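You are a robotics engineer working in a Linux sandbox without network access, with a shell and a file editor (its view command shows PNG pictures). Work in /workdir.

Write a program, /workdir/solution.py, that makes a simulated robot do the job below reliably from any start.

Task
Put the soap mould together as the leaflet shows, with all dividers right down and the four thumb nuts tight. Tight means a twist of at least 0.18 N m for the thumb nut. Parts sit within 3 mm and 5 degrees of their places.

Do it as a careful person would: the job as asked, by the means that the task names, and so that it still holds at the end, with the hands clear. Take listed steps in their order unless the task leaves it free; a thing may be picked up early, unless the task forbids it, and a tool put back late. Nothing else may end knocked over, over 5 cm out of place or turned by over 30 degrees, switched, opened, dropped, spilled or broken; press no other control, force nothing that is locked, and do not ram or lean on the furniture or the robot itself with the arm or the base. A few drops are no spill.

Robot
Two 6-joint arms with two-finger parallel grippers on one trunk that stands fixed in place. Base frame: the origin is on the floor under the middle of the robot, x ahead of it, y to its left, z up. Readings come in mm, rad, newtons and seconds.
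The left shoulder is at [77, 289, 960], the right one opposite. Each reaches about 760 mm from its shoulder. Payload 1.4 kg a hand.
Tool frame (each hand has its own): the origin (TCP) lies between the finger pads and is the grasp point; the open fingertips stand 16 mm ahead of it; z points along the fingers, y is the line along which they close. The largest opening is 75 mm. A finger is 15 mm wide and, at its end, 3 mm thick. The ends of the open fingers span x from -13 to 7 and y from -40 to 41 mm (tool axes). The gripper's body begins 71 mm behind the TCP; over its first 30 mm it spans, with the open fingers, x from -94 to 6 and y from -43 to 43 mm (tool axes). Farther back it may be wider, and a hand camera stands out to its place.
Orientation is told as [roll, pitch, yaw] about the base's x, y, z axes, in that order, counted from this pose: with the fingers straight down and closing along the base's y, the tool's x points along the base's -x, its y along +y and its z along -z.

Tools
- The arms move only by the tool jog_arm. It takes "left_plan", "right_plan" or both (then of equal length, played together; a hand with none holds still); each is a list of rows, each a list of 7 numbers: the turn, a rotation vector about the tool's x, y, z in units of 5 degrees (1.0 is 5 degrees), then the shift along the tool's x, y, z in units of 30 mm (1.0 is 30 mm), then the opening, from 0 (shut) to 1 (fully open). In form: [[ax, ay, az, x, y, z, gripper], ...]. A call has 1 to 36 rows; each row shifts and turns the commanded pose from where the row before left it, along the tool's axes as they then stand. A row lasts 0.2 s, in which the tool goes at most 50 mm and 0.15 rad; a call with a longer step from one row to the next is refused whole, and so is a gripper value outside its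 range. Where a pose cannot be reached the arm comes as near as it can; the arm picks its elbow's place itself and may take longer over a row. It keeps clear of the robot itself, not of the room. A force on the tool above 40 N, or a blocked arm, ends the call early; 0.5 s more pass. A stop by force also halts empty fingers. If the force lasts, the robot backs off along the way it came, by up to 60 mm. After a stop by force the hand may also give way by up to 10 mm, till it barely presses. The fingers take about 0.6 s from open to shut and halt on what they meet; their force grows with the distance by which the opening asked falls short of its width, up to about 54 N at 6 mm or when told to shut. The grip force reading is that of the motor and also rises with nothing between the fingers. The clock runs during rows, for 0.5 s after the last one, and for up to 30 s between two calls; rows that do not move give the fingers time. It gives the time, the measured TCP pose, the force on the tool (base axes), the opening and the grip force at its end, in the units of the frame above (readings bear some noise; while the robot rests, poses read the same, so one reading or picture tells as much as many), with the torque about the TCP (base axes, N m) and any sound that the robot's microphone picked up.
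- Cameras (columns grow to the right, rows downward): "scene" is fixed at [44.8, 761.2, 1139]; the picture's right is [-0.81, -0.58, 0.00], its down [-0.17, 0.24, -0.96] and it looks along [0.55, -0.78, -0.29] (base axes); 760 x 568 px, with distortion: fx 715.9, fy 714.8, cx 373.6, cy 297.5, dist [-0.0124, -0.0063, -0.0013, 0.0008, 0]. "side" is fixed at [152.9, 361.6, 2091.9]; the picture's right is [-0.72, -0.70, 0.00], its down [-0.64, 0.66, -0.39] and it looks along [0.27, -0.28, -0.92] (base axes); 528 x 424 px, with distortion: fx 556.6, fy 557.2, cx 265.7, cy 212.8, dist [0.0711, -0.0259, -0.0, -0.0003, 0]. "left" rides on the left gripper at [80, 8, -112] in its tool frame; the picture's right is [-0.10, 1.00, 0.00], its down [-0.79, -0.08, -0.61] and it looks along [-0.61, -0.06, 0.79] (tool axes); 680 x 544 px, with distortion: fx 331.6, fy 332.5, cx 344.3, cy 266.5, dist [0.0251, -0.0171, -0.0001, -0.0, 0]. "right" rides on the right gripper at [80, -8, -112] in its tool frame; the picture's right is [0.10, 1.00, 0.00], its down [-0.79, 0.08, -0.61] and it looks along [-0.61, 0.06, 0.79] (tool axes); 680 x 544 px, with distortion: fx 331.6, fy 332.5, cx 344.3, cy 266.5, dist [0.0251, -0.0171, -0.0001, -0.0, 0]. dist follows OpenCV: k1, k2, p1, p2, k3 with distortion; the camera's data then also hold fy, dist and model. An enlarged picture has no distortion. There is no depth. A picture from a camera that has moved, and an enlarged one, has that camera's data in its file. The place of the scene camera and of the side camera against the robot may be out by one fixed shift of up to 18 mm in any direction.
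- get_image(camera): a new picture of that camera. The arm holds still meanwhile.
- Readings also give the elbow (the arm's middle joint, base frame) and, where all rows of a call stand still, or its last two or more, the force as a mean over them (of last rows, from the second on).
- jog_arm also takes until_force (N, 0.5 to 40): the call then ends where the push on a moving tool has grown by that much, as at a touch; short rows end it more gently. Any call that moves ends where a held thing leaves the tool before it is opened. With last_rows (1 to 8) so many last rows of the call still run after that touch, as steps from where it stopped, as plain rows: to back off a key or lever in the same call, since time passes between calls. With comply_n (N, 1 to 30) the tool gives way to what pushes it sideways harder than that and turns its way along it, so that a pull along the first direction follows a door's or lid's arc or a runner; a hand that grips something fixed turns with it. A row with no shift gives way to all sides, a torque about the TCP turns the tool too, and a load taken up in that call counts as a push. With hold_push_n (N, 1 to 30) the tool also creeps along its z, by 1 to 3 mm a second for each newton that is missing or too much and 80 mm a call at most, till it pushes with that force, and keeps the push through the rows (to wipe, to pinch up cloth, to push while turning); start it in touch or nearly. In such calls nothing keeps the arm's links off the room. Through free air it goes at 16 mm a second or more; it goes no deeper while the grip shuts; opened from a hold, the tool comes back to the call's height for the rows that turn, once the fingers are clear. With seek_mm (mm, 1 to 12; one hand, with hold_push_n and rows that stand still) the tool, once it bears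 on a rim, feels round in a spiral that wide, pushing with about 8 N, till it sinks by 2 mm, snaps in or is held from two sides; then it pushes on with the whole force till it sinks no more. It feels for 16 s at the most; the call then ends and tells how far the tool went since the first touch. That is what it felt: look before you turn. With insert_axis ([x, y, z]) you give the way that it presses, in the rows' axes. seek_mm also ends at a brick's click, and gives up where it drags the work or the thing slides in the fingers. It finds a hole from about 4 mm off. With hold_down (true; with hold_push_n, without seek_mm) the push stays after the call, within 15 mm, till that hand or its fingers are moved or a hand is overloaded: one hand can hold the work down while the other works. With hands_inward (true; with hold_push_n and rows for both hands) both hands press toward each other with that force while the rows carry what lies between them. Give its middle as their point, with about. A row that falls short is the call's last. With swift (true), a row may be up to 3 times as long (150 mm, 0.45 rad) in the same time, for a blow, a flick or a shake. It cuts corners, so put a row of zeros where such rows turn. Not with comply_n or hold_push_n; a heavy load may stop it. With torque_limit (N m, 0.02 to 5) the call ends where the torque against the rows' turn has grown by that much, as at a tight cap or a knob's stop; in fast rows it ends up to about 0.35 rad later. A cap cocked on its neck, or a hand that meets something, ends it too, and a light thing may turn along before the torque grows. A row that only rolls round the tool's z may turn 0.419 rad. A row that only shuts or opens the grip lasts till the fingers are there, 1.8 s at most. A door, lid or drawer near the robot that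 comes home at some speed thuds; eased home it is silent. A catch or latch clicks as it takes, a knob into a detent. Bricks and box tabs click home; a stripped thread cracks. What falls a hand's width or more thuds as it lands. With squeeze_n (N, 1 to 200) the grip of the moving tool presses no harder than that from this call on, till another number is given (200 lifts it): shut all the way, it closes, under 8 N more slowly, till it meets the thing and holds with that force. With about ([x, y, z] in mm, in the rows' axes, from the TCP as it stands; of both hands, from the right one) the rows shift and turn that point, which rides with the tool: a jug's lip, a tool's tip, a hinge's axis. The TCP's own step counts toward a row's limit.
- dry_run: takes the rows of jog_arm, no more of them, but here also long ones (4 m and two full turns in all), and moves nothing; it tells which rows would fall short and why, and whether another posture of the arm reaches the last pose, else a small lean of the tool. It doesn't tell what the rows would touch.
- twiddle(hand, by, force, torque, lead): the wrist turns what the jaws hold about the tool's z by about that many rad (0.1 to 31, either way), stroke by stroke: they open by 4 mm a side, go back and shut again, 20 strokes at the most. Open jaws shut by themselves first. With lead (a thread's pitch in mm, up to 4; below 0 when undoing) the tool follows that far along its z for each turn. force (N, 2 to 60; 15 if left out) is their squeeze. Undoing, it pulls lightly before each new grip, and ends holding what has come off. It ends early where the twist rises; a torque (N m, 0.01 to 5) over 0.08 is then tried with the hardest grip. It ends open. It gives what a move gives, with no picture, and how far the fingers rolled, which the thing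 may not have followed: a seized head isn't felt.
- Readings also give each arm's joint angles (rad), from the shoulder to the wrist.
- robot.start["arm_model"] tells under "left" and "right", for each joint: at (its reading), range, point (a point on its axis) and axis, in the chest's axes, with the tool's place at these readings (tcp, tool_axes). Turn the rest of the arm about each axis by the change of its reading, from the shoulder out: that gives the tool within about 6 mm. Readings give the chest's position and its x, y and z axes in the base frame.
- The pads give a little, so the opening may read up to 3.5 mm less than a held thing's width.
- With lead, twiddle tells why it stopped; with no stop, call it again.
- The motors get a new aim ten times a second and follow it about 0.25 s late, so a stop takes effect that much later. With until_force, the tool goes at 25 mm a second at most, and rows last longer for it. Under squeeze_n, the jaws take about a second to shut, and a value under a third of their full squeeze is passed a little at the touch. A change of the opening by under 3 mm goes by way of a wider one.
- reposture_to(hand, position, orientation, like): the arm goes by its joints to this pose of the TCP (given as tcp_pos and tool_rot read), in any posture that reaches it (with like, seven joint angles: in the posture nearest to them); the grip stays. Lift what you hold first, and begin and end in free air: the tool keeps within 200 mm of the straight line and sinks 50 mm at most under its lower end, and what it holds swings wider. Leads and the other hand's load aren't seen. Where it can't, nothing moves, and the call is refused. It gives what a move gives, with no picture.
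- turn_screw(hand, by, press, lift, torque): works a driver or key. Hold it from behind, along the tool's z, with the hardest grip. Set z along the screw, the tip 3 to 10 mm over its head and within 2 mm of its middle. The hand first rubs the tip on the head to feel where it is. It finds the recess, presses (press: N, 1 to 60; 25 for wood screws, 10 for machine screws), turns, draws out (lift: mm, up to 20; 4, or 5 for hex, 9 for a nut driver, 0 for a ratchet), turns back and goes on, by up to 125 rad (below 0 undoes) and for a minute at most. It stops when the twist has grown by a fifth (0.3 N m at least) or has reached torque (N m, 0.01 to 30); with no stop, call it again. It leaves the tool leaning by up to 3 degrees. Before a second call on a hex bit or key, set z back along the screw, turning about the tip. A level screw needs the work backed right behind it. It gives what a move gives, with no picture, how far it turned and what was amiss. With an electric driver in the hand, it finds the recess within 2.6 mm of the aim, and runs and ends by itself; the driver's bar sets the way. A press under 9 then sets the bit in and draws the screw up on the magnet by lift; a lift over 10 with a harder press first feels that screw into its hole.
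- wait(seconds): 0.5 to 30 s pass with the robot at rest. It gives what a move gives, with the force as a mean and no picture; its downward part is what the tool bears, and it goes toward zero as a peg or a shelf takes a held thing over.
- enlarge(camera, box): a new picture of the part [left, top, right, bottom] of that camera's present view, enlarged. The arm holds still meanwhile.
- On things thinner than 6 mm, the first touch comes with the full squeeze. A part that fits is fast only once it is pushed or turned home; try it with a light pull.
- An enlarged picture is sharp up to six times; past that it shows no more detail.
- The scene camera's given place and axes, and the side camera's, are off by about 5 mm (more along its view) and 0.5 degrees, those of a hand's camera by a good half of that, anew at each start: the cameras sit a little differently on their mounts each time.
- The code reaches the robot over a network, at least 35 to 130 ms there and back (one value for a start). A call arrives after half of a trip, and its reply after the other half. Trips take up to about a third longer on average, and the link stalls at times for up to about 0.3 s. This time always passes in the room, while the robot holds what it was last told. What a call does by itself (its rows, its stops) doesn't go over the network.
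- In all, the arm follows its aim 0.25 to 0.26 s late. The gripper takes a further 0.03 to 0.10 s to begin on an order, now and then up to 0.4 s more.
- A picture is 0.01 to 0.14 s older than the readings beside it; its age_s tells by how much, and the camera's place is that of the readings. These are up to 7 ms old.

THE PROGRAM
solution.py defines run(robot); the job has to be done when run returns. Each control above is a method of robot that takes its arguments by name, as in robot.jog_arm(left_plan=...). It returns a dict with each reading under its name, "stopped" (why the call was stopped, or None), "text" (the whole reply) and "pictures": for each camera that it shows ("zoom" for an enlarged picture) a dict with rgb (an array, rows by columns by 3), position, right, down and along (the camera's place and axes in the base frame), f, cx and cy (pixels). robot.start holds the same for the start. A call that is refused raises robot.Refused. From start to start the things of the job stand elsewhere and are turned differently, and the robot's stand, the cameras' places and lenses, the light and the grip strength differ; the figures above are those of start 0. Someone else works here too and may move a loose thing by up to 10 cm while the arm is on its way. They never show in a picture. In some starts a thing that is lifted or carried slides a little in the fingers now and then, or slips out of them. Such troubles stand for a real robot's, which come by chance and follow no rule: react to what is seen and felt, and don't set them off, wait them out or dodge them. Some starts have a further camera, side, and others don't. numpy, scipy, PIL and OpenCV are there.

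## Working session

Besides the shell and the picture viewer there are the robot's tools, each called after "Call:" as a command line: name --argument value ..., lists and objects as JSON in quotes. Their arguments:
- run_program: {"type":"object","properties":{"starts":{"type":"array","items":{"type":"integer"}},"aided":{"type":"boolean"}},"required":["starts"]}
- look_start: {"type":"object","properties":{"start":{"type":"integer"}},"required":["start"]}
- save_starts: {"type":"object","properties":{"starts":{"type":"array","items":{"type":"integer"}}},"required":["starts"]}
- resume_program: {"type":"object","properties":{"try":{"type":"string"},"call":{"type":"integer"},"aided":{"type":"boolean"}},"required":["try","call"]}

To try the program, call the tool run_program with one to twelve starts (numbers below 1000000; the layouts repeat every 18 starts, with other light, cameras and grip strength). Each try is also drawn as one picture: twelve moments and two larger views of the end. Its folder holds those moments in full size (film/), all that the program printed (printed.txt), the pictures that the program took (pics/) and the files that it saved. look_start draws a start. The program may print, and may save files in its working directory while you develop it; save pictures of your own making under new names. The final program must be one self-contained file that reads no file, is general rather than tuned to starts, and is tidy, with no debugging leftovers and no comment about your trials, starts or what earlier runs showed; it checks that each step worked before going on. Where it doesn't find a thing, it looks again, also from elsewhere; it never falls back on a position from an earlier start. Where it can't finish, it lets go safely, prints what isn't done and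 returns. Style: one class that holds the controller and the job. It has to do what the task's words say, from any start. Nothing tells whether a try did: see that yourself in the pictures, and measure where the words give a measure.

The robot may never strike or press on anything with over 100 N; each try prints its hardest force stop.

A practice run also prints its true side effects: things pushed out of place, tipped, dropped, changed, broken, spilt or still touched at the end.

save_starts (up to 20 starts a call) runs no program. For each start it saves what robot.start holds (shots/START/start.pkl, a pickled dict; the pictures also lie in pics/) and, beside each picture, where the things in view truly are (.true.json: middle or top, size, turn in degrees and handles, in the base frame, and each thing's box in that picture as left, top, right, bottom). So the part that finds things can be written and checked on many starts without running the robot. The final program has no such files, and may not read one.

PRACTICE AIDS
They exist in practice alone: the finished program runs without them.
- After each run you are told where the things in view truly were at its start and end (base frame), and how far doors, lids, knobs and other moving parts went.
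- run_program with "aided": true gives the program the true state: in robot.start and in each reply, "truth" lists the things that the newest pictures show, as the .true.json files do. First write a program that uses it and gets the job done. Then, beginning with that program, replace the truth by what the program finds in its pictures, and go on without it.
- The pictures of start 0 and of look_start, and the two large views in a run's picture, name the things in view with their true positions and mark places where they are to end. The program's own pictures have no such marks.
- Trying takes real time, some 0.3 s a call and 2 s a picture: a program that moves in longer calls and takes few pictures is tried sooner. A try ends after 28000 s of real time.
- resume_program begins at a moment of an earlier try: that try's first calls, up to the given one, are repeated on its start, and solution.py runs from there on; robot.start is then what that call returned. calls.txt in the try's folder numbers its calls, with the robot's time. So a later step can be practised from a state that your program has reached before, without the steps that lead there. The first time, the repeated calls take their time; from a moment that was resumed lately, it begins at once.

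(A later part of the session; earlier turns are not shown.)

```bash
cd /workdir && ls && wc -l src/*
```

```text
bak
build.py
cal004.pkl
col.pkl
dev
pics
runs
shots
solution.py
src
start0
state
tools
v
   563 src/10_geometry.py
   151 src/20_state.py
   212 src/30_vision.py
   200 src/40_finding.py
   202 src/50_motion.py
   103 src/60_survey.py
    90 src/70_base.py
   146 src/80_planning.py
   150 src/85_handling.py
   174 src/86_fitting.py
   110 src/87_nuts.py
   144 src/90_job.py
  2245 total
20:10 parallel starts scale (each ~0.47 sim-s/wall-s). RSS 240MB/program. Fixes: wait for slow squeeze; in-hand pose uses actual landing; press() before calling it a catch; sound(); tighten = reading mean (true + .5*wrist friction + noise .03; seat ~0.25 Nm/rad). nut is a decagon (circle model is fine). tools/ed.py sub/between edit helpers
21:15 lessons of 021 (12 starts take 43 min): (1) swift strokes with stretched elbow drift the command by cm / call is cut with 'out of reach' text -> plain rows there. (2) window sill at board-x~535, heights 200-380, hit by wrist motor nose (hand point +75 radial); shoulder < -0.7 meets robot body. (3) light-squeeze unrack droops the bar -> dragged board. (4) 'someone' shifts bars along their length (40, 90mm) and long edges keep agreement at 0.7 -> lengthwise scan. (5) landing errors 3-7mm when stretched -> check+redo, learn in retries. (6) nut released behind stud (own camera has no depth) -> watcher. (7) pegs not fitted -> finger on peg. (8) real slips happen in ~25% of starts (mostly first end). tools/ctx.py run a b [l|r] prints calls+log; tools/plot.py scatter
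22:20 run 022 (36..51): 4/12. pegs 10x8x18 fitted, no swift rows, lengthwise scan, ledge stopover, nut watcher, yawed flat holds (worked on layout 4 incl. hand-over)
```

```bash
cd /workdir && cat src/10_geometry* src/20_state*
```

```text
"""Puts the soap mould together with two soft arms and their hand cameras.

One Kalman filter holds the errors of both arms and the poses of all parts. Every picture
refines it by fitting the parts' known edges, so that the hands can be placed relative to the
parts far better than their readings allow. Lengths are in mm and angles in rad.
"""
import contextlib
import itertools

import cv2
import numpy as np
from scipy.linalg import block_diag
from scipy.spatial import ConvexHull, KDTree
from scipy.spatial.transform import Rotation

X, Y, Z = np.eye(3)
PIVOT = np.array([450.0, 0.0, 780.0])  # small motions are written as twists about this point


class Record:
    """A plain bundle of named values."""

    def __init__(self, **values):
        vars(self).update(values)


TUNE = Record(sample=1.5, px=0.3, mm=0.2, dilate=1.0, extra=1.0, final=1.6)
# ---------------------------------------------------------------------------- rigid motions

def turn(axis, angle):
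    x, y, z = axis
    cross = np.array([[0, -z, y], [z, 0, -x], [-y, x, 0]])
    return np.eye(3) + np.sin(angle) * cross + (1 - np.cos(angle)) * cross @ cross


def frame(position=(0, 0, 0), rotation=np.eye(3)):
    pose = np.eye(4)
    pose[:3, :3], pose[:3, 3] = rotation, position
    return pose


def inverse(pose):
    return frame(-pose[:3, :3].T @ pose[:3, 3], pose[:3, :3].T)


def carry(pose, points):
    return np.asarray(points) @ pose[:3, :3].T + pose[:3, 3]


def shifted(pose, by):
    return frame(by) @ pose


def stepped(pose, step):
    """The pose after a shift and a turn, both given in its own axes."""
    return pose @ frame(step[:3], Rotation.from_rotvec(step[3:]).as_matrix())


def step_between(start, end):
    change = inverse(start) @ end
    return np.r_[change[:3, 3], Rotation.from_matrix(change[:3, :3]).as_rotvec()]


def twist_of_step(pose):
    """The matrix that turns a small step in the pose's own axes into a twist."""
    rotation = pose[:3, :3]
    lever = np.cross(pose[:3, 3] - PIVOT, rotation.T).T
    return np.block([[rotation, lever], [np.zeros((3, 3)), rotation]])


def unit(vectors):
    return vectors / (np.linalg.norm(vectors, axis=-1, keepdims=True) + 1e-12)


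def heading(pose):
    return np.arctan2(pose[1, 0], pose[0, 0])


def wrapped(angle, period=2 * np.pi):
    return (angle + period / 2) % period - period / 2


# ---------------------------------------------------------------------------- the arms

DOWN = np.diag([-1.0, 1.0, -1.0])  # the tool's axes at roll = pitch = yaw = 0
WRIST_TO_TCP = np.array([44.0, 0.0, 166.3])
UPPER_ARM, FOREARM, WRIST = 264.0, np.array([245.0, 0.0, 60.0]), 74.0
JOINTS = [0, 1, 3, 4, 5, 6]  # the readings that belong to moving joints
LOWEST = np.array([-2.58, -0.62, 0.42, -1.535, 0.035, -2.059])
HIGHEST = np.array([3.0, 2.059, 3.05, 1.535, 3.106, 2.059])
LINK_MASSES = np.array([1.47, 0.98, 0.47, 0.4, 0.9])
STIFFNESS = np.array([80, 80, 80, 10, 10, 10]) * 1000.0  # N mm per rad
LAG = np.array([[5.5, 22, 12, 13, 13, 12], [-5.5, -31, -18, -11, -13, -12]]) / 1000  # forth, back
WOBBLE = np.array([1.0, 1.2, 1.5, 2.0, 2.0, 2.0]) / 1000
STEP = np.array([0.9, 0.6, 0.6, 1.0, 1.5, 2.0]) / 1000  # smaller moves aren't worth making
LEVERS = np.array([420, 420, 330, 260, 240, 240])  # about how far each joint moves hand and load
OPENING = 75.0
LONGEST_ROW = np.array([46, 0.144])  # shift and turn

# How the joints may leave the straight way after its start and before its end: raised, or at random.
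DETOURS = np.vstack([np.array(sorted(itertools.product((0, 0.1, 0.2, 0.35), repeat=2), key=sum))[..., None]
                     * [0, -1, 0, 1, 0, 0],
                     np.random.default_rng(0).random((120, 2, 3)) @ [[0, -0.6, 0, 0.6, 0, 0], [0, -0.7, 0.7, 0, 0, 0],
                                                                     [-0.4, 0, 0, 0, 0, -0.4]]])


def tool_pose(position, roll_pitch_yaw):
    return frame(position, Rotation.from_euler('xyz', roll_pitch_yaw).as_matrix() @ DOWN)


def chain(side, q):
    """The tool's pose and each joint's point and axis; side is 1 on the left, -1 on the right."""
    swing = turn(Z, -side * q[0])
    pitched = swing @ turn(Y, q[1] + q[2] + q[3] - np.pi)
    rolled = pitched @ turn(X, side * (q[4] - np.pi / 2))
    root = np.array([60.0, 300.0 * side, 960.0])
    shoulder = root + 20 * swing[:, 0]
    elbow = shoulder + swing @ turn(Y, q[1]) @ (UPPER_ARM * Z)
    wrist = elbow + swing @ turn(Y, q[1] + q[2] - np.pi / 2) @ FOREARM
    hand = wrist - WRIST * pitched[:, 2]
    rotation = rolled @ turn(Z, side * q[5]) @ DOWN
    points = np.array([root, shoulder, elbow, wrist, hand, hand])
    axes = np.array([-side * Z, *[swing[:, 1]] * 3, side * pitched[:, 0], side * rolled[:, 2]])
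    return frame(hand + rotation @ WRIST_TO_TCP, rotation), points, axes


def joints_for(side, pose):
    """The joint angles for a pose or an array of poses; NaN where the arm is too short."""
    hand = pose[..., :3, 3] - pose[..., :3, :3] @ WRIST_TO_TCP - [60, 300 * side, 960]
    x, y, z = np.moveaxis(hand, -1, 0)
    east, north, up = np.moveaxis(pose[..., :3, :3] @ DOWN, (-2, -1), (0, 1))
    swing = np.arctan2(y, x)
    ahead, across = (np.cos(swing) * a + np.sin(swing) * b for a, b in ((east, north), (north, -east)))
    pitch, roll = np.arctan2(ahead[2], up[2]), np.arcsin(np.clip(-across[2], -1, 1))
    out, height = np.hypot(x, y) - 20 + WRIST * np.sin(pitch), z + WRIST * np.cos(pitch)
    span, forearm = np.hypot(out, height), np.linalg.norm(FOREARM)
    span = np.where((150 < span) & (span < UPPER_ARM + forearm), span, np.nan)
    bend = np.arccos((span ** 2 - UPPER_ARM ** 2 - forearm ** 2) / (2 * UPPER_ARM * forearm))
    shoulder = np.arctan2(out, height) - np.arctan2(forearm * np.sin(bend),
                                                    UPPER_ARM + forearm * np.cos(bend))
    elbow = bend + np.arctan2(FOREARM[2], FOREARM[0])
    return np.stack([-side * swing, shoulder, elbow, pitch + np.pi - shoulder - elbow,
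                     side * roll + np.pi / 2, side * np.arctan2(across[0], across[1])], -1)


def jacobian(points, axes, about):
    return np.vstack([np.cross(axes, about - points).T, axes.T])


def gravity_torques(pose, points, axes):
    centres = np.vstack([(points[1:4] + points[2:5]) / 2, points[4], carry(pose, [-44, 0, -100])])
    weights = -9.81e-3 * LINK_MASSES[:, None] * Z
    return np.array([0.0] + [axes[j] @ np.cross(centres[j - 1:] - points[j], weights[j - 1:]).sum(0)
                             for j in range(1, 6)])


def friction_scale(side, q):
    """The shoulder's friction grows with the weight that it bears."""
    return np.r_[1, (gravity_torques(*chain(side, q))[1] + 2) / 12.2, np.ones(4)]


def corners(low, high):
    return np.array(list(itertools.product(*zip(low, high))), float)


def finger_piece(*levels):
    return np.array([(x, y, z) for z, back, thickness in levels
                     for x in (back, 7) for y in (0, thickness)], float)


# Convex pieces in the tool's axes; a finger's y counts outward from its pad.
FINGER = [finger_piece((16, -8, 3), (0, -17, 5)), finger_piece((0, -17, 5), (-30, -46, 16)),
          finger_piece((-30, -46, 16), (-58, -94, 24), (-71, -94, 24))]
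PALM = corners((-94, -48, -101), (7, 48, -66))
MOTOR = corners((-80, -32, -250), (-10, 32, -101))
CAMERA = corners((64, -26, -150), (116, 26, -106))
FINGER_PLANES, BODY_PLANES = ([np.unique(ConvexHull(piece).equations.round(6), axis=0) for piece in group]
                              for group in (FINGER, (PALM, MOTOR, CAMERA)))


def distance(points, pieces):
    """About how far the nearest of the points is from convex pieces given by their planes."""
    return min((points @ planes[:, :3].T + planes[:, 3]).max(1).min(initial=999) for planes in pieces)


def box_distance(points, boxes):
    return np.maximum(boxes[:, :1] - points, points - boxes[:, 1:]).max(2).min(initial=999)


def between(start, end, share):
    """The pose that lies this share of the straight way from start to end."""
    return stepped(start, share * step_between(start, end))


def eased(count):
    """Shares of a way that begin and end gently."""
    return (1 - np.cos(np.linspace(0, np.pi, int(np.ceil(count)) + 2)[1:])) / 2


# ---------------------------------------------------------------------------- the kit

TABLE, BOARD, PLATE = 740.0, 746.0, 15.5  # heights of table and board, thickness of the base
STUDS = np.array([(121, 82), (-121, 82), (-121, -82), (121, -82)], float)
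STUD_TOP, WALL_TOP, DIVIDER_TOP = 49.5, 40.0, 56.0  # above the base
PEGS = [(along + a * spacing, across + b * (thickness / 2 + 4.3))
        for along, across, spacing, thickness in [(-295, -20, 83.1, 5), (-295, 40, 83.1, 12),
                                                  (-295, 100, 83.1, 12), (-240, -100, 42.5, 5),
                                                  (240, -100, 42.5, 5)]
        for a in (-1, 1) for b in (-1, 1)]
WEIGHTS = {'end': 1.0, 'side': 0.55, 'long divider': 0.6, 'short divider': 0.3, 'nut': 0.15}  # N

# In the board's axes (x to the right, y away from the robot): the leaflet's easel, the wall
# and its window's sill.
LEAFLET = np.array([(x, 155 + 0.72 * z, z) for x in range(-235, 226, 10) for z in range(0, 271, 10)])
WALL, SILL = 570.0, 535.0

# Mean and spread of (log brightness, log red/green, log blue/green) against the board's colour.
COLOURS = {
    'board': ((-0.08, 0, 0), (0.24, 0.028, 0.035)),
    'table': ((0.3, 0.08, -0.01), (0.22, 0.025, 0.03)),
    'white': ((0.45, 0.04, 0.05), (0.24, 0.03, 0.04)),
    'pine': ((-0.1, 0.28, -0.31), (0.32, 0.05, 0.08)),
    'brown': ((-0.7, 0.41, -0.33), (0.28, 0.07, 0.11)),
    'teal': ((0.05, -0.26, 0.05), (0.28, 0.07, 0.04)),
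    'black': ((-1.05, 0.13, -0.07), (0.35, 0.05, 0.06)),
    'brass': ((-0.4, 0.22, -0.75), (0.35, 0.08, 0.2)),
    'steel': ((-0.15, 0.18, -0.15), (0.4, 0.06, 0.09))}
CLASSES = list(COLOURS)


def prism_edges(outline, low, high, bevel, axes=np.eye(3)):
    """Edges as (start, end, one face's normal, the other's, bevel) of an extruded outline."""
    outline = np.c_[outline, np.zeros(len(outline))]
    normals = unit(np.cross(np.roll(outline, -1, 0) - outline, Z))
    edges = []
    for i, (start, end) in enumerate(zip(outline, np.roll(outline, -1, 0))):
        edges.append((start + high * Z, end + high * Z, normals[i], Z))
        edges.append((start + low * Z, end + low * Z, normals[i], -Z))
        if np.cross(normals[i - 1], normals[i])[2] > 0:
            edges.append((start + low * Z, start + high * Z, normals[i - 1], normals[i]))
    return [(*(axes @ vector for vector in edge), bevel) for edge in edges]


def mark_edges(outline, height, way=1):
    """The edges of a patch (or, running clockwise, of a hole) in a face that looks up or down."""
    outline = np.c_[outline, np.full(len(outline), height)]
    return [(start, end, way * Z, way * Z, 0) for start, end in zip(outline, np.roll(outline, -1, 0))]


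def rod_edges(radius, centre, low, high):
    return prism_edges(circle(radius, centre, 12), low, high, 0)[2::3]


def circle(radius, centre=(0, 0), count=16):
    angles = np.arange(count) * 2 * np.pi / count
    return centre + radius * (1 + 3.3 / count ** 2) * np.c_[np.cos(angles), np.sin(angles)]


def oblong(length, width, notches=()):
    """The outline of a rectangle with notches (place, width, depth) in its +y side."""
    a, b = length / 2, width / 2
    outline = [(-a, -b), (a, -b), (a, b)]
    for x, gap, depth in sorted(notches, reverse=True):
        outline += [(x + gap / 2, b), (x + gap / 2, b - depth), (x - gap / 2, b - depth),
                    (x - gap / 2, b)]
    return np.array(outline + [(-a, b)])


def box_skin(low, high, spacing):
    """Points all over the surface of a box."""
    steps = [np.linspace(a, b, int(np.ceil((b - a) / spacing)) + 1) for a, b in zip(low, high)]
    grid = np.stack(np.meshgrid(*steps), -1).reshape(-1, 3)
    return grid[((grid == low) | (grid == high)).any(1)]


def make_shape(painted, boxes, bounds):
    """A part's model: samples along its coloured edges, boxes that fill it and a box around it."""
    rows = []
    for colour, edges in painted:
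        for start, end, first, second, bevel in edges:
            length = np.linalg.norm(end - start)
            count = int(np.clip(round(length / 3), 1, 70))
            spread = ((np.arange(count) + 0.5) / count - 0.5) * max(0.3, 1 - 2 / length)
            centres = (start + end) / 2 + spread[:, None] * (end - start)
            centres -= bevel * (first + second) / (1 + first @ second)
            same = np.r_[unit(end - start), first, second, bevel, CLASSES.index(colour), len(rows)]
            rows.append(np.c_[centres, np.tile(same, (count, 1))])
    rows, bounds = np.vstack(rows), np.array(bounds, float)
    facing = (rows[:, 6:9] * rows[:, 9:12]).sum(1)
    return Record(colour=painted[0][0], centres=rows[:, :3], along=rows[:, 3:6], first=rows[:, 6:9],
                  second=rows[:, 9:12], bevel=rows[:, 12], colours=rows[:, 13].astype(int),
                  segments=rows[:, 14], mark=facing > 0.999, sharp=facing < 0.5, boxes=np.array(boxes, float),
                  bounds=bounds, size=bounds[1] - bounds[0], corners=corners(*bounds),
                  skin=box_skin(*bounds, 5))


def bar_shape(colour, length, width, depth, notches, bevel, axes=np.eye(3), holes=()):
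    a, b, c = length / 2, width / 2, depth / 2
    cuts = [-a] + [x + way * gap / 2 for x, gap, _ in sorted(notches) for way in (-1, 1)] + [a]
    boxes = [((-a, -b, -c), (a, b - notches[0][2], c))]
    boxes += [((start, -b, -c), (end, b, c)) for start, end in zip(cuts[::2], cuts[1::2])]
    turned = np.sort(np.array([((-a, -b, -c), (a, b, c)), *boxes]) @ axes.T, 1)
    edges = prism_edges(oblong(length, width, notches), -c, c, bevel, axes)
    for x, way in itertools.product(holes, (1, -1)):
        edges += mark_edges(circle(3.8, (x, 0), 8)[::-1], way * c, way)
    return make_shape([(colour, edges)], turned[1:], turned[0])


def kit_shapes():
    """Bars have x along them, z upward and their grooves in the +y face."""
    plate, board = ((-140, -100, -PLATE), (140, 100, 0)), ((-430, -140, -6), (430, 140, 0))
    studs = [((x - 2.2, y - 2.2, 0), (x + 2.2, y + 2.2, STUD_TOP)) for x, y in STUDS]
    rods = [edge for stud in STUDS for size in ((3, 3, 37), (2.85, 40, 48.5))
            for edge in rod_edges(size[0], stud, *size[1:])]
    pegs = [((x - 5, y - 4, 0), (x + 5, y + 4, 18)) for x, y in PEGS]
    knob = [((-a, -b, -3.7), (a, b, 8.5)) for a, b in ((11.8, 4.5), (8.9, 8.9), (4.5, 11.8))]
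    posts = [edge for peg in PEGS for edge in prism_edges(oblong(10, 8) + peg, 0, 18, 0.7)]
    shapes = {
        'board': make_shape([('board', prism_edges(oblong(860, 280), -6, 0, 1)), ('pine', posts)],
                            [board, *pegs], board),
        'base': make_shape([('pine', prism_edges(oblong(280, 200), -PLATE, 0, 1.3)),
                            ('white', mark_edges(oblong(218, 107.2), 0.5)), ('steel', rods)],
< truncated lines 323-411 >
.../ 2).round() * 2, axis=0) + width / 2 * Y
    return np.vstack([finger, finger * [1, -1, 1], *[box_skin(box[0], box[-1], 20) for box in (PALM, MOTOR, CAMERA)]])


def nut_holds():
    for about, lean in itertools.product(SYMMETRIES['nut'], np.radians(np.arange(-180, 180, 15))):
        room = (7.5 if np.cos(lean) > 0 else 4.5) - 8 * abs(np.sin(lean))  # under the fingertips
        beyond = np.clip(room / max(abs(np.cos(lean)), 0.1), 3, 6.5)
        pad = about @ frame(2.5 * Z, turn(Y, lean) @ DOWN) @ frame((beyond - 8) * Z)
        yield pad, 25, 2 * min(abs(lean + 0.26), abs(abs(lean) - np.pi) + 0.5), lean


def bar_holds(kind):
    shape = SHAPES[kind]
    places = {'end': (0, 18, 36, 80), 'side': (0, 18, 56, 76, 98), 'long divider': (0, 18, 58, 80, 98),
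              'short divider': (0, 26, 34)}[kind]
    for family, (quarter, along, half, lean) in enumerate(itertools.product(
            range(4), sorted({way * x for x in places for way in (1, -1)}), (0, 1),
            np.radians(np.arange(-48, 49, 12)))):
        width, height = shape.size[[1 + quarter % 2, 2 - quarter % 2]]
        deepest = height - min(2, height / 5) - 8 * np.cos(lean) - 8 * abs(np.sin(lean))
        for depth in (13, 7, 2) if height > 30 else (deepest, deepest - height / 4):
            pad = frame(rotation=turn(X, quarter * np.pi / 2)) @ frame(
                (along, 0, height / 2 - depth), turn(Y, lean) @ turn(Z, half * np.pi) @ DOWN)
            if distance(carry(inverse(pad), shape.skin[::7]) + 8 * Z, BODY_PLANES) > 6:
                cost = abs(along) / 50 + 1.5 * abs(lean) + (min(13, deepest) - depth) ** 2 / 80
                yield pad, width, cost, family


def holds_of(kind):
    """The ways to hold a part, as the tool's poses in the part's axes.

    Where the arm is too short for a bar, the hand comes at it askew, and the shutting fingers set it
    straight: one that stands is rolled about its length, one that lies is swung round on the table.
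    """
    pads, widths, costs, families = map(np.array, zip(*(nut_holds() if kind == 'nut' else bar_holds(kind))))
    skews = np.radians(np.arange(-42, 43, 6) if kind != 'nut' else [0])
    axes = np.where(widths[:, None] > 30, np.cross(X, pads[:, :3, 1]), X)
    skewed = np.repeat(pads[:, None], len(skews), 1)
    for index, skew in enumerate(skews):
        skewed[:, index, :3, :3] = Rotation.from_rotvec(skew * axes).as_matrix() @ pads[:, :3, :3]
    excess = (widths[:, None] + 14 * abs(np.sin(skews))) / np.cos(skews) - widths[:, None]
    upright = (SYMMETRIES[kind][:, None] @ pads)[..., 2, 2].min(0) < -0.55
    return Record(tools=pads @ frame(-8 * Z), upright=upright, families=families, widths=widths, costs=costs, skewed=skewed @ frame(-8 * Z),
                  excess=excess, skew_costs=np.where(widths[:, None] + excess < OPENING - 9, 4 * abs(skews), np.inf))


HOLDS = {kind: holds_of(kind) for kind in PLACES}
REGRIP = 2.0  # the cost of putting a part down on its way, against that of awkward holds


def resting(kind, x, y, floor, angle=0.0, lying=0):
    """The poses in which a part may rest on a level face, the likeliest first."""
    if kind == 'nut':
        turns = [np.eye(3), turn(X, np.pi)]
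        turns += [turn(Z, k * np.pi / 4) @ turn(X, tilt) for tilt in (0.76, np.pi / 2) for k in range(8)]
    else:
        turns = [turn(Z, angle) @ turn(X, (lying + half) * np.pi / 2) for half in (0, 2)]
    return [frame((x, y, floor - (SHAPES[kind].corners @ each[2]).min()), each) for each in turns]


def cheapest(costs, count):
    """The indices of the lowest finite costs in an array."""
    finite = np.flatnonzero(np.isfinite(costs))
    order = finite[np.argsort(costs.flat[finite], kind='stable')[:count]]
    return order if costs.ndim == 1 else zip(*np.unravel_index(order, costs.shape))


# ---------------------------------------------------------------------------- pictures

CELL, PLAN_CORNER, PLAN_CELLS = 2.5, np.array([200.0, -640.0]), (272, 512)  # the table from above


def colour_features(rgb):
    logs = np.log(np.asarray(rgb, np.float32) + 4)
    return np.stack([logs.mean(-1), logs[..., 0] - logs[..., 1], logs[..., 2] - logs[..., 1]], -1)


def likeness(features, classes, shade=1.0):
    """How well colour features suit the given classes, from 0 to 1; shade excuses darkness."""
    means, spreads = np.array(list(COLOURS.values()), np.float32).transpose(1, 0, 2)
    misses = (features - means[classes]) / spreads[classes]
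    misses[misses[..., 0] < 0] /= np.float32([shade, shade ** 0.5, shade ** 0.5])
    return np.exp(-0.2 * np.square(misses).sum(-1))


def pixels(view, camera_points):
    depth = np.maximum(camera_points[..., 2:], 1)
    return camera_points[..., :2] / depth * view.focal + view.centre


def sample(image, places, border=cv2.BORDER_REPLICATE):
    """The image's values at a 2-D array of pixel places."""
    return cv2.remap(image, places.astype(np.float32), None, cv2.INTER_LINEAR, borderMode=border)


def contour(shape, eye):
    """A shape's edge points as seen from eye, their outward normals and which of them show."""
    sight = unit(eye - shape.centres)
    first, second = (sight * shape.first).sum(1), (sight * shape.second).sum(1)
    middle, outward = unit(shape.first + shape.second), unit(np.cross(shape.along, sight))
    outward *= np.where((outward * middle).sum(1) < 0, -1, 1)[:, None]
    outward[shape.mark] = np.cross(shape.along[shape.mark], Z)
    outline = (first > 0) != (second > 0)
    crease = (first > 0.12) & (second > 0.12) & (shape.mark | shape.sharp)
    points = shape.centres + shape.bevel[:, None] * np.where(outline[:, None], outward, middle)
    return points, outward, outline, crease


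def hidden(points, eye, solids):
    """Which of the points lie behind one of the solids, each given as (pose, boxes)."""
    behind = np.zeros(len(points), bool)
    for pose, boxes in solids:
        back = inverse(pose)
        local = carry(back, points).astype(np.float32)
        slowness = 1 / (unit(carry(back, eye) - local) + 1e-7).astype(np.float32)
        near = (boxes[:, :1].astype(np.float32) + 0.3 - local) * slowness
        far = (boxes[:, 1:].astype(np.float32) - 0.3 - local) * slowness
        enter, leave = np.minimum(near, far).max(2), np.maximum(near, far).min(2)
        behind |= ((enter < leave) & (leave > 0.5)).any(0)
    return behind



def footprint(length, width, angle, radius):
    """A rectangle's share of each cell of a square patch of the plan."""
    x, y = np.mgrid[-radius:radius + 1, -radius:radius + 1] * CELL
    along, across = x * np.cos(angle) + y * np.sin(angle), y * np.cos(angle) - x * np.sin(angle)
    inside = np.minimum(length / 2 - abs(along), width / 2 - abs(across))
    return np.clip(inside / CELL + 0.5, 0, 1).astype(np.float32)


def correlate(plan, weights):
    return cv2.filter2D(plan, -1, weights / weights.sum(), borderType=cv2.BORDER_CONSTANT)


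def peaks(rate, angles, count, apart):
    """The best (score, x, y, angle), no two close together; rate gives an angle's plan of scores."""
    best, turned, found = np.full(PLAN_CELLS, -1, np.float32), np.zeros(PLAN_CELLS), []
    for angle in angles:
        scores = rate(angle)
        turned[scores > best] = angle
        best = np.maximum(best, scores)
    for _ in range(count):
        cell = np.unravel_index(best.argmax(), best.shape)
        angle = turned[cell]
        found.append((best[cell], *(PLAN_CORNER + CELL * np.array(cell)), angle))
        near = cv2.boxPoints((tuple(map(float, cell[::-1])), (apart[1] / CELL, apart[0] / CELL),
                              -np.degrees(angle)))
        cv2.fillConvexPoly(best, near.round().astype(np.int32), -1)
    return found


class Setback(Exception):
    """A step that did not go as planned."""


class MouldAssembler:
    """The controller and the job."""

    def __init__(self, robot):
        self.robot = robot
        self.cov = np.zeros((0, 0))
        self.nodes, self.parts = [], []
        self.left, self.right = self.arms = [self.new_arm('left', 1), self.new_arm('right', -1)]
        self.read(robot.start)
        for arm in self.arms:
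            arm.aim = arm.q
        self.ground = self.new_node('table', None, frame(PIVOT), [40, 40, 0.3, 5e-4, 5e-4, 0.1])
        self.board, self.base = self.new_part('board'), self.new_part('base')
        self.searches = self.drawings = 0
        self.kit = [self.new_part(kind) for kind, places in PLACES.items() for _ in places]

    # ------------------------------------------------------------------------ the estimate

    def new_node(self, name, parent, pose, spread, **more):
        """Adds something to the filter whose pose is kept relative to its parent."""
        at = slice(len(self.cov), len(self.cov) + len(spread))
        self.cov = block_diag(self.cov, np.diag(np.square(spread)))
        self.nodes.append(Record(at=at, name=name, parent=parent, T=pose, **more))
        return self.nodes[-1]

    def new_arm(self, name, side):
        """An arm's errors: per joint an offset, sag, play and a passing wobble, and one shift."""
        start = self.robot.start
        tool = tool_pose(start[name + '_tcp_pos'], start[name + '_tool_rot'])
        spread = np.r_[[0.02] * 3, [0.05] * 3, [0.001, 0.003, 0.004, 0.004, 0.003, 0.001],
                       [0.002] * 6, WOBBLE, [10] * 3]
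        arm = self.new_node(name, None, tool, spread, side=side, errors=np.zeros(27), q=None,
                            aim=None, opening=OPENING, slack=np.zeros(6), lag=LAG.copy(),
                            holding=None, anchored=False, tint=np.array([4.9, 0, -0.1]))
        arm.errors[7:10] = 0.001, 0.004, 0.004
        picture = start['pictures'][name]
        axes = np.array([picture['right'], picture['down'], picture['along']]).T
        mount = inverse(tool) @ frame(picture['position'], Rotation.from_matrix(axes).as_matrix())
        arm.camera = self.new_node(name + ' camera', arm, mount, [2] * 3 + [0.005] * 3,
                                   focal=picture['f'], frame=np.array(picture['rgb'].shape[1::-1]),
                                   centre=np.array([picture['cx'], picture['cy']]))
        return arm

    def new_part(self, kind):
        self.parts.append(self.new_node(kind, self.ground, frame(), np.ones(6), shape=SHAPES[kind],
                                        known=False, doubted=False, place=None, done=False, evidence=0))
        return self.parts[-1]

    def read(self, reply):
        """Takes over the readings of a reply."""
        self.reply = reply
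        for arm in self.arms:
            arm.width = reply[arm.name + '_gripper_width']
            self.sense(arm, np.array(reply[arm.name + '_joint angles'])[JOINTS],
                       tool_pose(reply[arm.name + '_tcp_pos'], reply[arm.name + '_tool_rot']))

    def sense(self, arm, q, tool):
        """Sets an arm's joint readings from rough ones and the finer reading of its tool."""
        pose, points, axes = chain(arm.side, q)
        weights = np.r_[[7.0] * 3, [1000.0] * 3]
        rows = weights[:, None] * jacobian(points, axes, pose[:3, 3])
        miss = weights * (step_between(pose, tool).reshape(2, 3) @ pose[:3, :3].T).ravel()
        q = q + np.linalg.solve(rows.T @ rows + np.eye(6) / 0.0015 ** 2, rows.T @ miss)
        if arm.q is not None:
            arm.slack = np.clip(arm.slack + (q - arm.q) / 0.003, -1, 1)
            self.age_wobble(arm, np.linalg.norm(q - arm.q))
        arm.q = q
        self.refresh(arm)

    def age_wobble(self, arm, travel):
        keep = np.exp(-travel / 0.5)
        at = np.arange(18, 24) + arm.at.start
        arm.errors[18:24] *= keep
        self.cov[at] *= keep
        self.cov[:, at] *= keep
        self.cov[at, at] += (1 - keep ** 2) * WOBBLE ** 2

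    def bend(self, arm, q, slack):
        """The matrix that turns an arm's errors into what its joints truly are off by."""
        torques = gravity_torques(*chain(arm.side, q))
        return np.hstack([np.eye(6), np.diag(torques), np.diag(slack), np.eye(6), np.zeros((6, 3))])

    def refresh(self, arm):
        bend = self.bend(arm, arm.q, arm.slack)
        arm.true_q = arm.q + bend @ arm.errors
        pose, points, axes = chain(arm.side, arm.true_q)
        shift = arm.errors[24:]
        arm.T, arm.links = shifted(pose, shift), points + shift
        arm.twist = jacobian(arm.links, axes, PIVOT) @ bend
        arm.twist[:3, 24:] = np.eye(3)

    def pose(self, node):
        return np.eye(4) if node is None else self.pose(node.parent) @ node.T

    def twist(self, node):
        """How the node's pose changes with the filter's state."""
        if node is None:
            return np.zeros((6, len(self.cov)))
        result = self.twist(node.parent)
        if node.at is not None:
            result[:, node.at] += node.twist if node in self.arms else twist_of_step(self.pose(node))
        return result

    def attach(self, node, parent, turned=np.eye(4)):
        """Lets the node ride with another parent from now on, perhaps with other axes."""
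        pose = self.pose(node) @ turned
        change = np.eye(len(self.cov))
        change[node.at] = np.linalg.solve(twist_of_step(pose), self.twist(node) - self.twist(parent))
        self.cov = change @ self.cov @ change.T
        node.parent, node.T = parent, inverse(self.pose(parent)) @ pose

    def put(self, node, parent, pose, spread):
        """Forgets all about the node and starts over from this pose."""
        self.cov[node.at] = 0
        self.cov[:, node.at] = 0
        node.parent, node.T = parent, inverse(self.pose(parent)) @ pose
        self.loosen(node, spread)

    def loosen(self, node, spread):
        self.cov[node.at, node.at] += np.diag(np.square(spread))

    def snapshot(self):
        return self.cov.copy(), [(node, node.errors if node in self.arms else node.T)
                                 for node in self.nodes]

    def restore(self, snapshot, change=None):
        """Returns to a snapshot, with its state changed by the given vector."""
        self.cov = snapshot[0].copy()
        change = np.zeros(len(self.cov)) if change is None else change
        for node, value in snapshot[1]:
            if node in self.arms:
                node.errors = value + change[node.at]
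                self.refresh(node)
            else:
                node.T = stepped(value, change[node.at])

    def impose(self, node, reference, wanted, spread):
        """Tells the filter that the node lies at this pose on the reference, within the spread."""
        pose = self.pose(node)
        rows = np.linalg.solve(twist_of_step(pose), self.twist(node) - self.twist(reference))
        gain = self.cov @ rows.T @ np.linalg.inv(rows @ self.cov @ rows.T + np.diag(np.square(spread)))
        self.restore(self.snapshot(), gain @ step_between(pose, self.pose(reference) @ wanted))
        self.cov -= gain @ rows @ self.cov

    def relative(self, node, reference):
        return inverse(self.pose(reference)) @ self.pose(node)
```

```bash
cd /workdir && sed -n 320,413p src/10_geometry.py
```

```text
                            [board, *pegs], board),
        'base': make_shape([('pine', prism_edges(oblong(280, 200), -PLATE, 0, 1.3)),
                            ('white', mark_edges(oblong(218, 107.2), 0.5)), ('steel', rods)],
                           [plate, *studs], plate),
        'end': bar_shape('brown', 190, 22, 40, [(-60.6, 13.1, 6), (0, 6, 6), (60.6, 13.1, 6)], 0.6,
                         holes=(-82, 82)),
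        'side': bar_shape('pine', 231, 12, 40, [(-37.5, 6, 5), (37.5, 6, 5)], 0.5),
        'long divider': bar_shape('white', 231, 56, 5, [(-37.5, 6, 28), (37.5, 6, 28)], 0.4,
                                  turn(X, np.pi / 2)),
        'short divider': bar_shape('teal', 118, 56, 5, [(0, 6.1, 29)], 0.4, turn(X, -np.pi / 2)),
        'nut': make_shape([('black', prism_edges(circle(12.75, count=20), -3.7, 8.5, 0)
                            + mark_edges(circle(3.15, count=8)[::-1], 8.5)),
                           ('brass', prism_edges(circle(8), -8.5, -3.7, 0))],
                          [*knob, ((-6, -6, -8.5), (6, 6, 0))], ((-13, -13, -8.5), (13, 13, 8.5)))}
    for name in ('board', 'base'):
        shapes[name].skin = np.vstack([box_skin(*box, 6) for box in shapes[name].boxes[1:]])
    nut = shapes['nut']
    nut.corners = np.vstack([np.c_[circle(radius, count=10), np.full(10, height)]
                             for radius, height in ((12.5, 8.5), (12.5, -3.7), (7.8, -8.5))])
    nut.skin = np.vstack([nut.corners, 8.5 * Z])
    for name, shape in shapes.items():  # the edges by which a part differs from itself turned over
        shape.flip = frame(4.8 * Z * (name == 'nut'), turn(X, np.pi))
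        shape.detail = KDTree(shape.centres).query(carry(shape.flip, shape.centres))[0] > 2.2
    return shapes


SHAPES = kit_shapes()

# The leaflet's order, with each part's places on the base.
PLACES = {
    'end': [frame((121 * way, 0, 20), turn(Z, way * np.pi / 2)) for way in (1, -1)],
    'side': [frame((0, -60.4, 20)), frame((0, 60.4, 20), turn(Z, np.pi))],
    'long divider': [frame((0, 0, 28))],
    'short divider': [frame((37.5 * way, 0, 28), turn(Z, np.pi / 2)) for way in (1, -1)],
    'nut': [frame((x, y, WALL_TOP + 8.5)) for x, y in STUDS]}
GUIDES = {'side': 'end', 'long divider': 'end', 'short divider': 'side'}


def stage(gate, lifts, along=0.0, matters=(0, 0, 0)):
    """A step of a part's way in.

    It names the height of an edge on which the part may catch, how high each of its two feet is to
    be over that edge, a shift along the part, and which errors (see BIASES) would make it catch.
    """
    return Record(gate=gate, lifts=np.add(gate, lifts), along=along, matters=np.array(matters))


# Long bars go in one foot first; between grooves, that foot then makes room for the other.
BETWEEN_ENDS = [stage(WALL_TOP, (9, 18), -1.3), stage(WALL_TOP, (-6, 3), -1.3, (0, 1, 0)),
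                stage(WALL_TOP, (-14, -6), 1.3, (0, 0, 1))]
STAGES = {
    'end': [stage(STUD_TOP, (9, 18)), stage(STUD_TOP, (-6, 3), 0, (1, 1, 0)),
            stage(STUD_TOP, (-14, -6), 0, (0.5, 0, 1))],
    'side': BETWEEN_ENDS, 'long divider': BETWEEN_ENDS,
    'short divider': [stage(DIVIDER_TOP, (9, 9)), stage(DIVIDER_TOP, (-7, -7), 0, (1, 0, 0)),
                      stage(WALL_TOP, (-7, -7), 0, (0, 0.7, 0.7)), stage(28, (-7, -7), 0, (0, 0.7, 0.7))],
    'nut': [stage(STUD_TOP - WALL_TOP, (9, 9)), stage(STUD_TOP - WALL_TOP, (-7, -7), 0, (1, 0.7, 0.7))]}
SLIDES = [(5, 0, 0), (-5, 0, 0), (0, 5, 0), (0, -5, 0), (0, 0, 0.1), (0, 0, -0.1)]  # in the fingers
NUT_OPENING, TIGHT = 37.0, 0.29  # mm; N m, well over the least twist that counts as tight
# Errors that the pictures may have about a bar: along it, and across it at either foot.
BIASES = np.random.default_rng(0).standard_t(5, (1500, 3)) @ [[0.8, 0, 0], [0, 0.8, 0.8], [0, 0.4, -0.4]]
PATIENCE = 25  # setbacks
SEARCH_ORDER = ['short divider', 'long divider', 'side', 'end', 'nut']

SYMMETRIES = {kind: np.array([frame(rotation=turn(axis, 2 * np.pi * k / count)) for k in range(count)])
              for kind, axis, count in [('end', Y, 2), ('side', Y, 2), ('long divider', Z, 2),
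                                        ('short divider', Z, 2), ('nut', Z, 18)]}

# Joint readings, alike for both arms, from which the hands look over the table.
OUTLOOKS = [joints_for(1, tool_pose(position, np.radians(angles))) for position, angles in [
    ((330, 130, 1040), (0, -15, -15)), ((370, 110, 970), (-15, -12, 25)),
    ((420, 370, 1020), (0, -20, 10)), ((290, 360, 1000), (0, 5, 35)),
    ((380, 190, 960), (0, -5, -60)), ((400, 250, 990), (-12, -12, 50))]]
SEARCHES = [(0, 1, 2, 3), (4, 5, 2, 0)]
MEETINGS = np.array([tool_pose(position, np.radians(angles)) for position in itertools.product(
    (330, 400), (-70, 0, 70), (930,)) for angles in itertools.product(
    range(-80, 81, 20), range(-80, 81, 20), range(-100, 101, 25))])  # where a hand offers a part
PARKED = joints_for(1, tool_pose((300, 330, 1000), np.radians((0, -10, 0))))


def hand_gap(points, width):
    """The gap between points, given in the tool's axes, and a hand that is open this wide."""
    near = points[np.all((points > (-150, -110, -290)) & (points < (160, 110, 60)), 1)]
    low = near[near[:, 2] > -110]
    return min(distance(near, BODY_PLANES),
               distance(np.c_[low[:, 0], abs(low[:, 1]) - width / 2, low[:, 2]], FINGER_PLANES))


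def hand_skin(width):
    """Points all over a hand that is open this wide."""
    finger = np.vstack([np.linspace(a, b, 5) for piece in FINGER for a, b in itertools.combinations(piece, 2)])
    finger = np.unique((finger / 2).round() * 2, axis=0) + width / 2 * Y
    return np.vstack([finger, finger * [1, -1, 1], *[box_skin(box[0], box[-1], 20) for box in (PALM, MOTOR, CAMERA)]])
```

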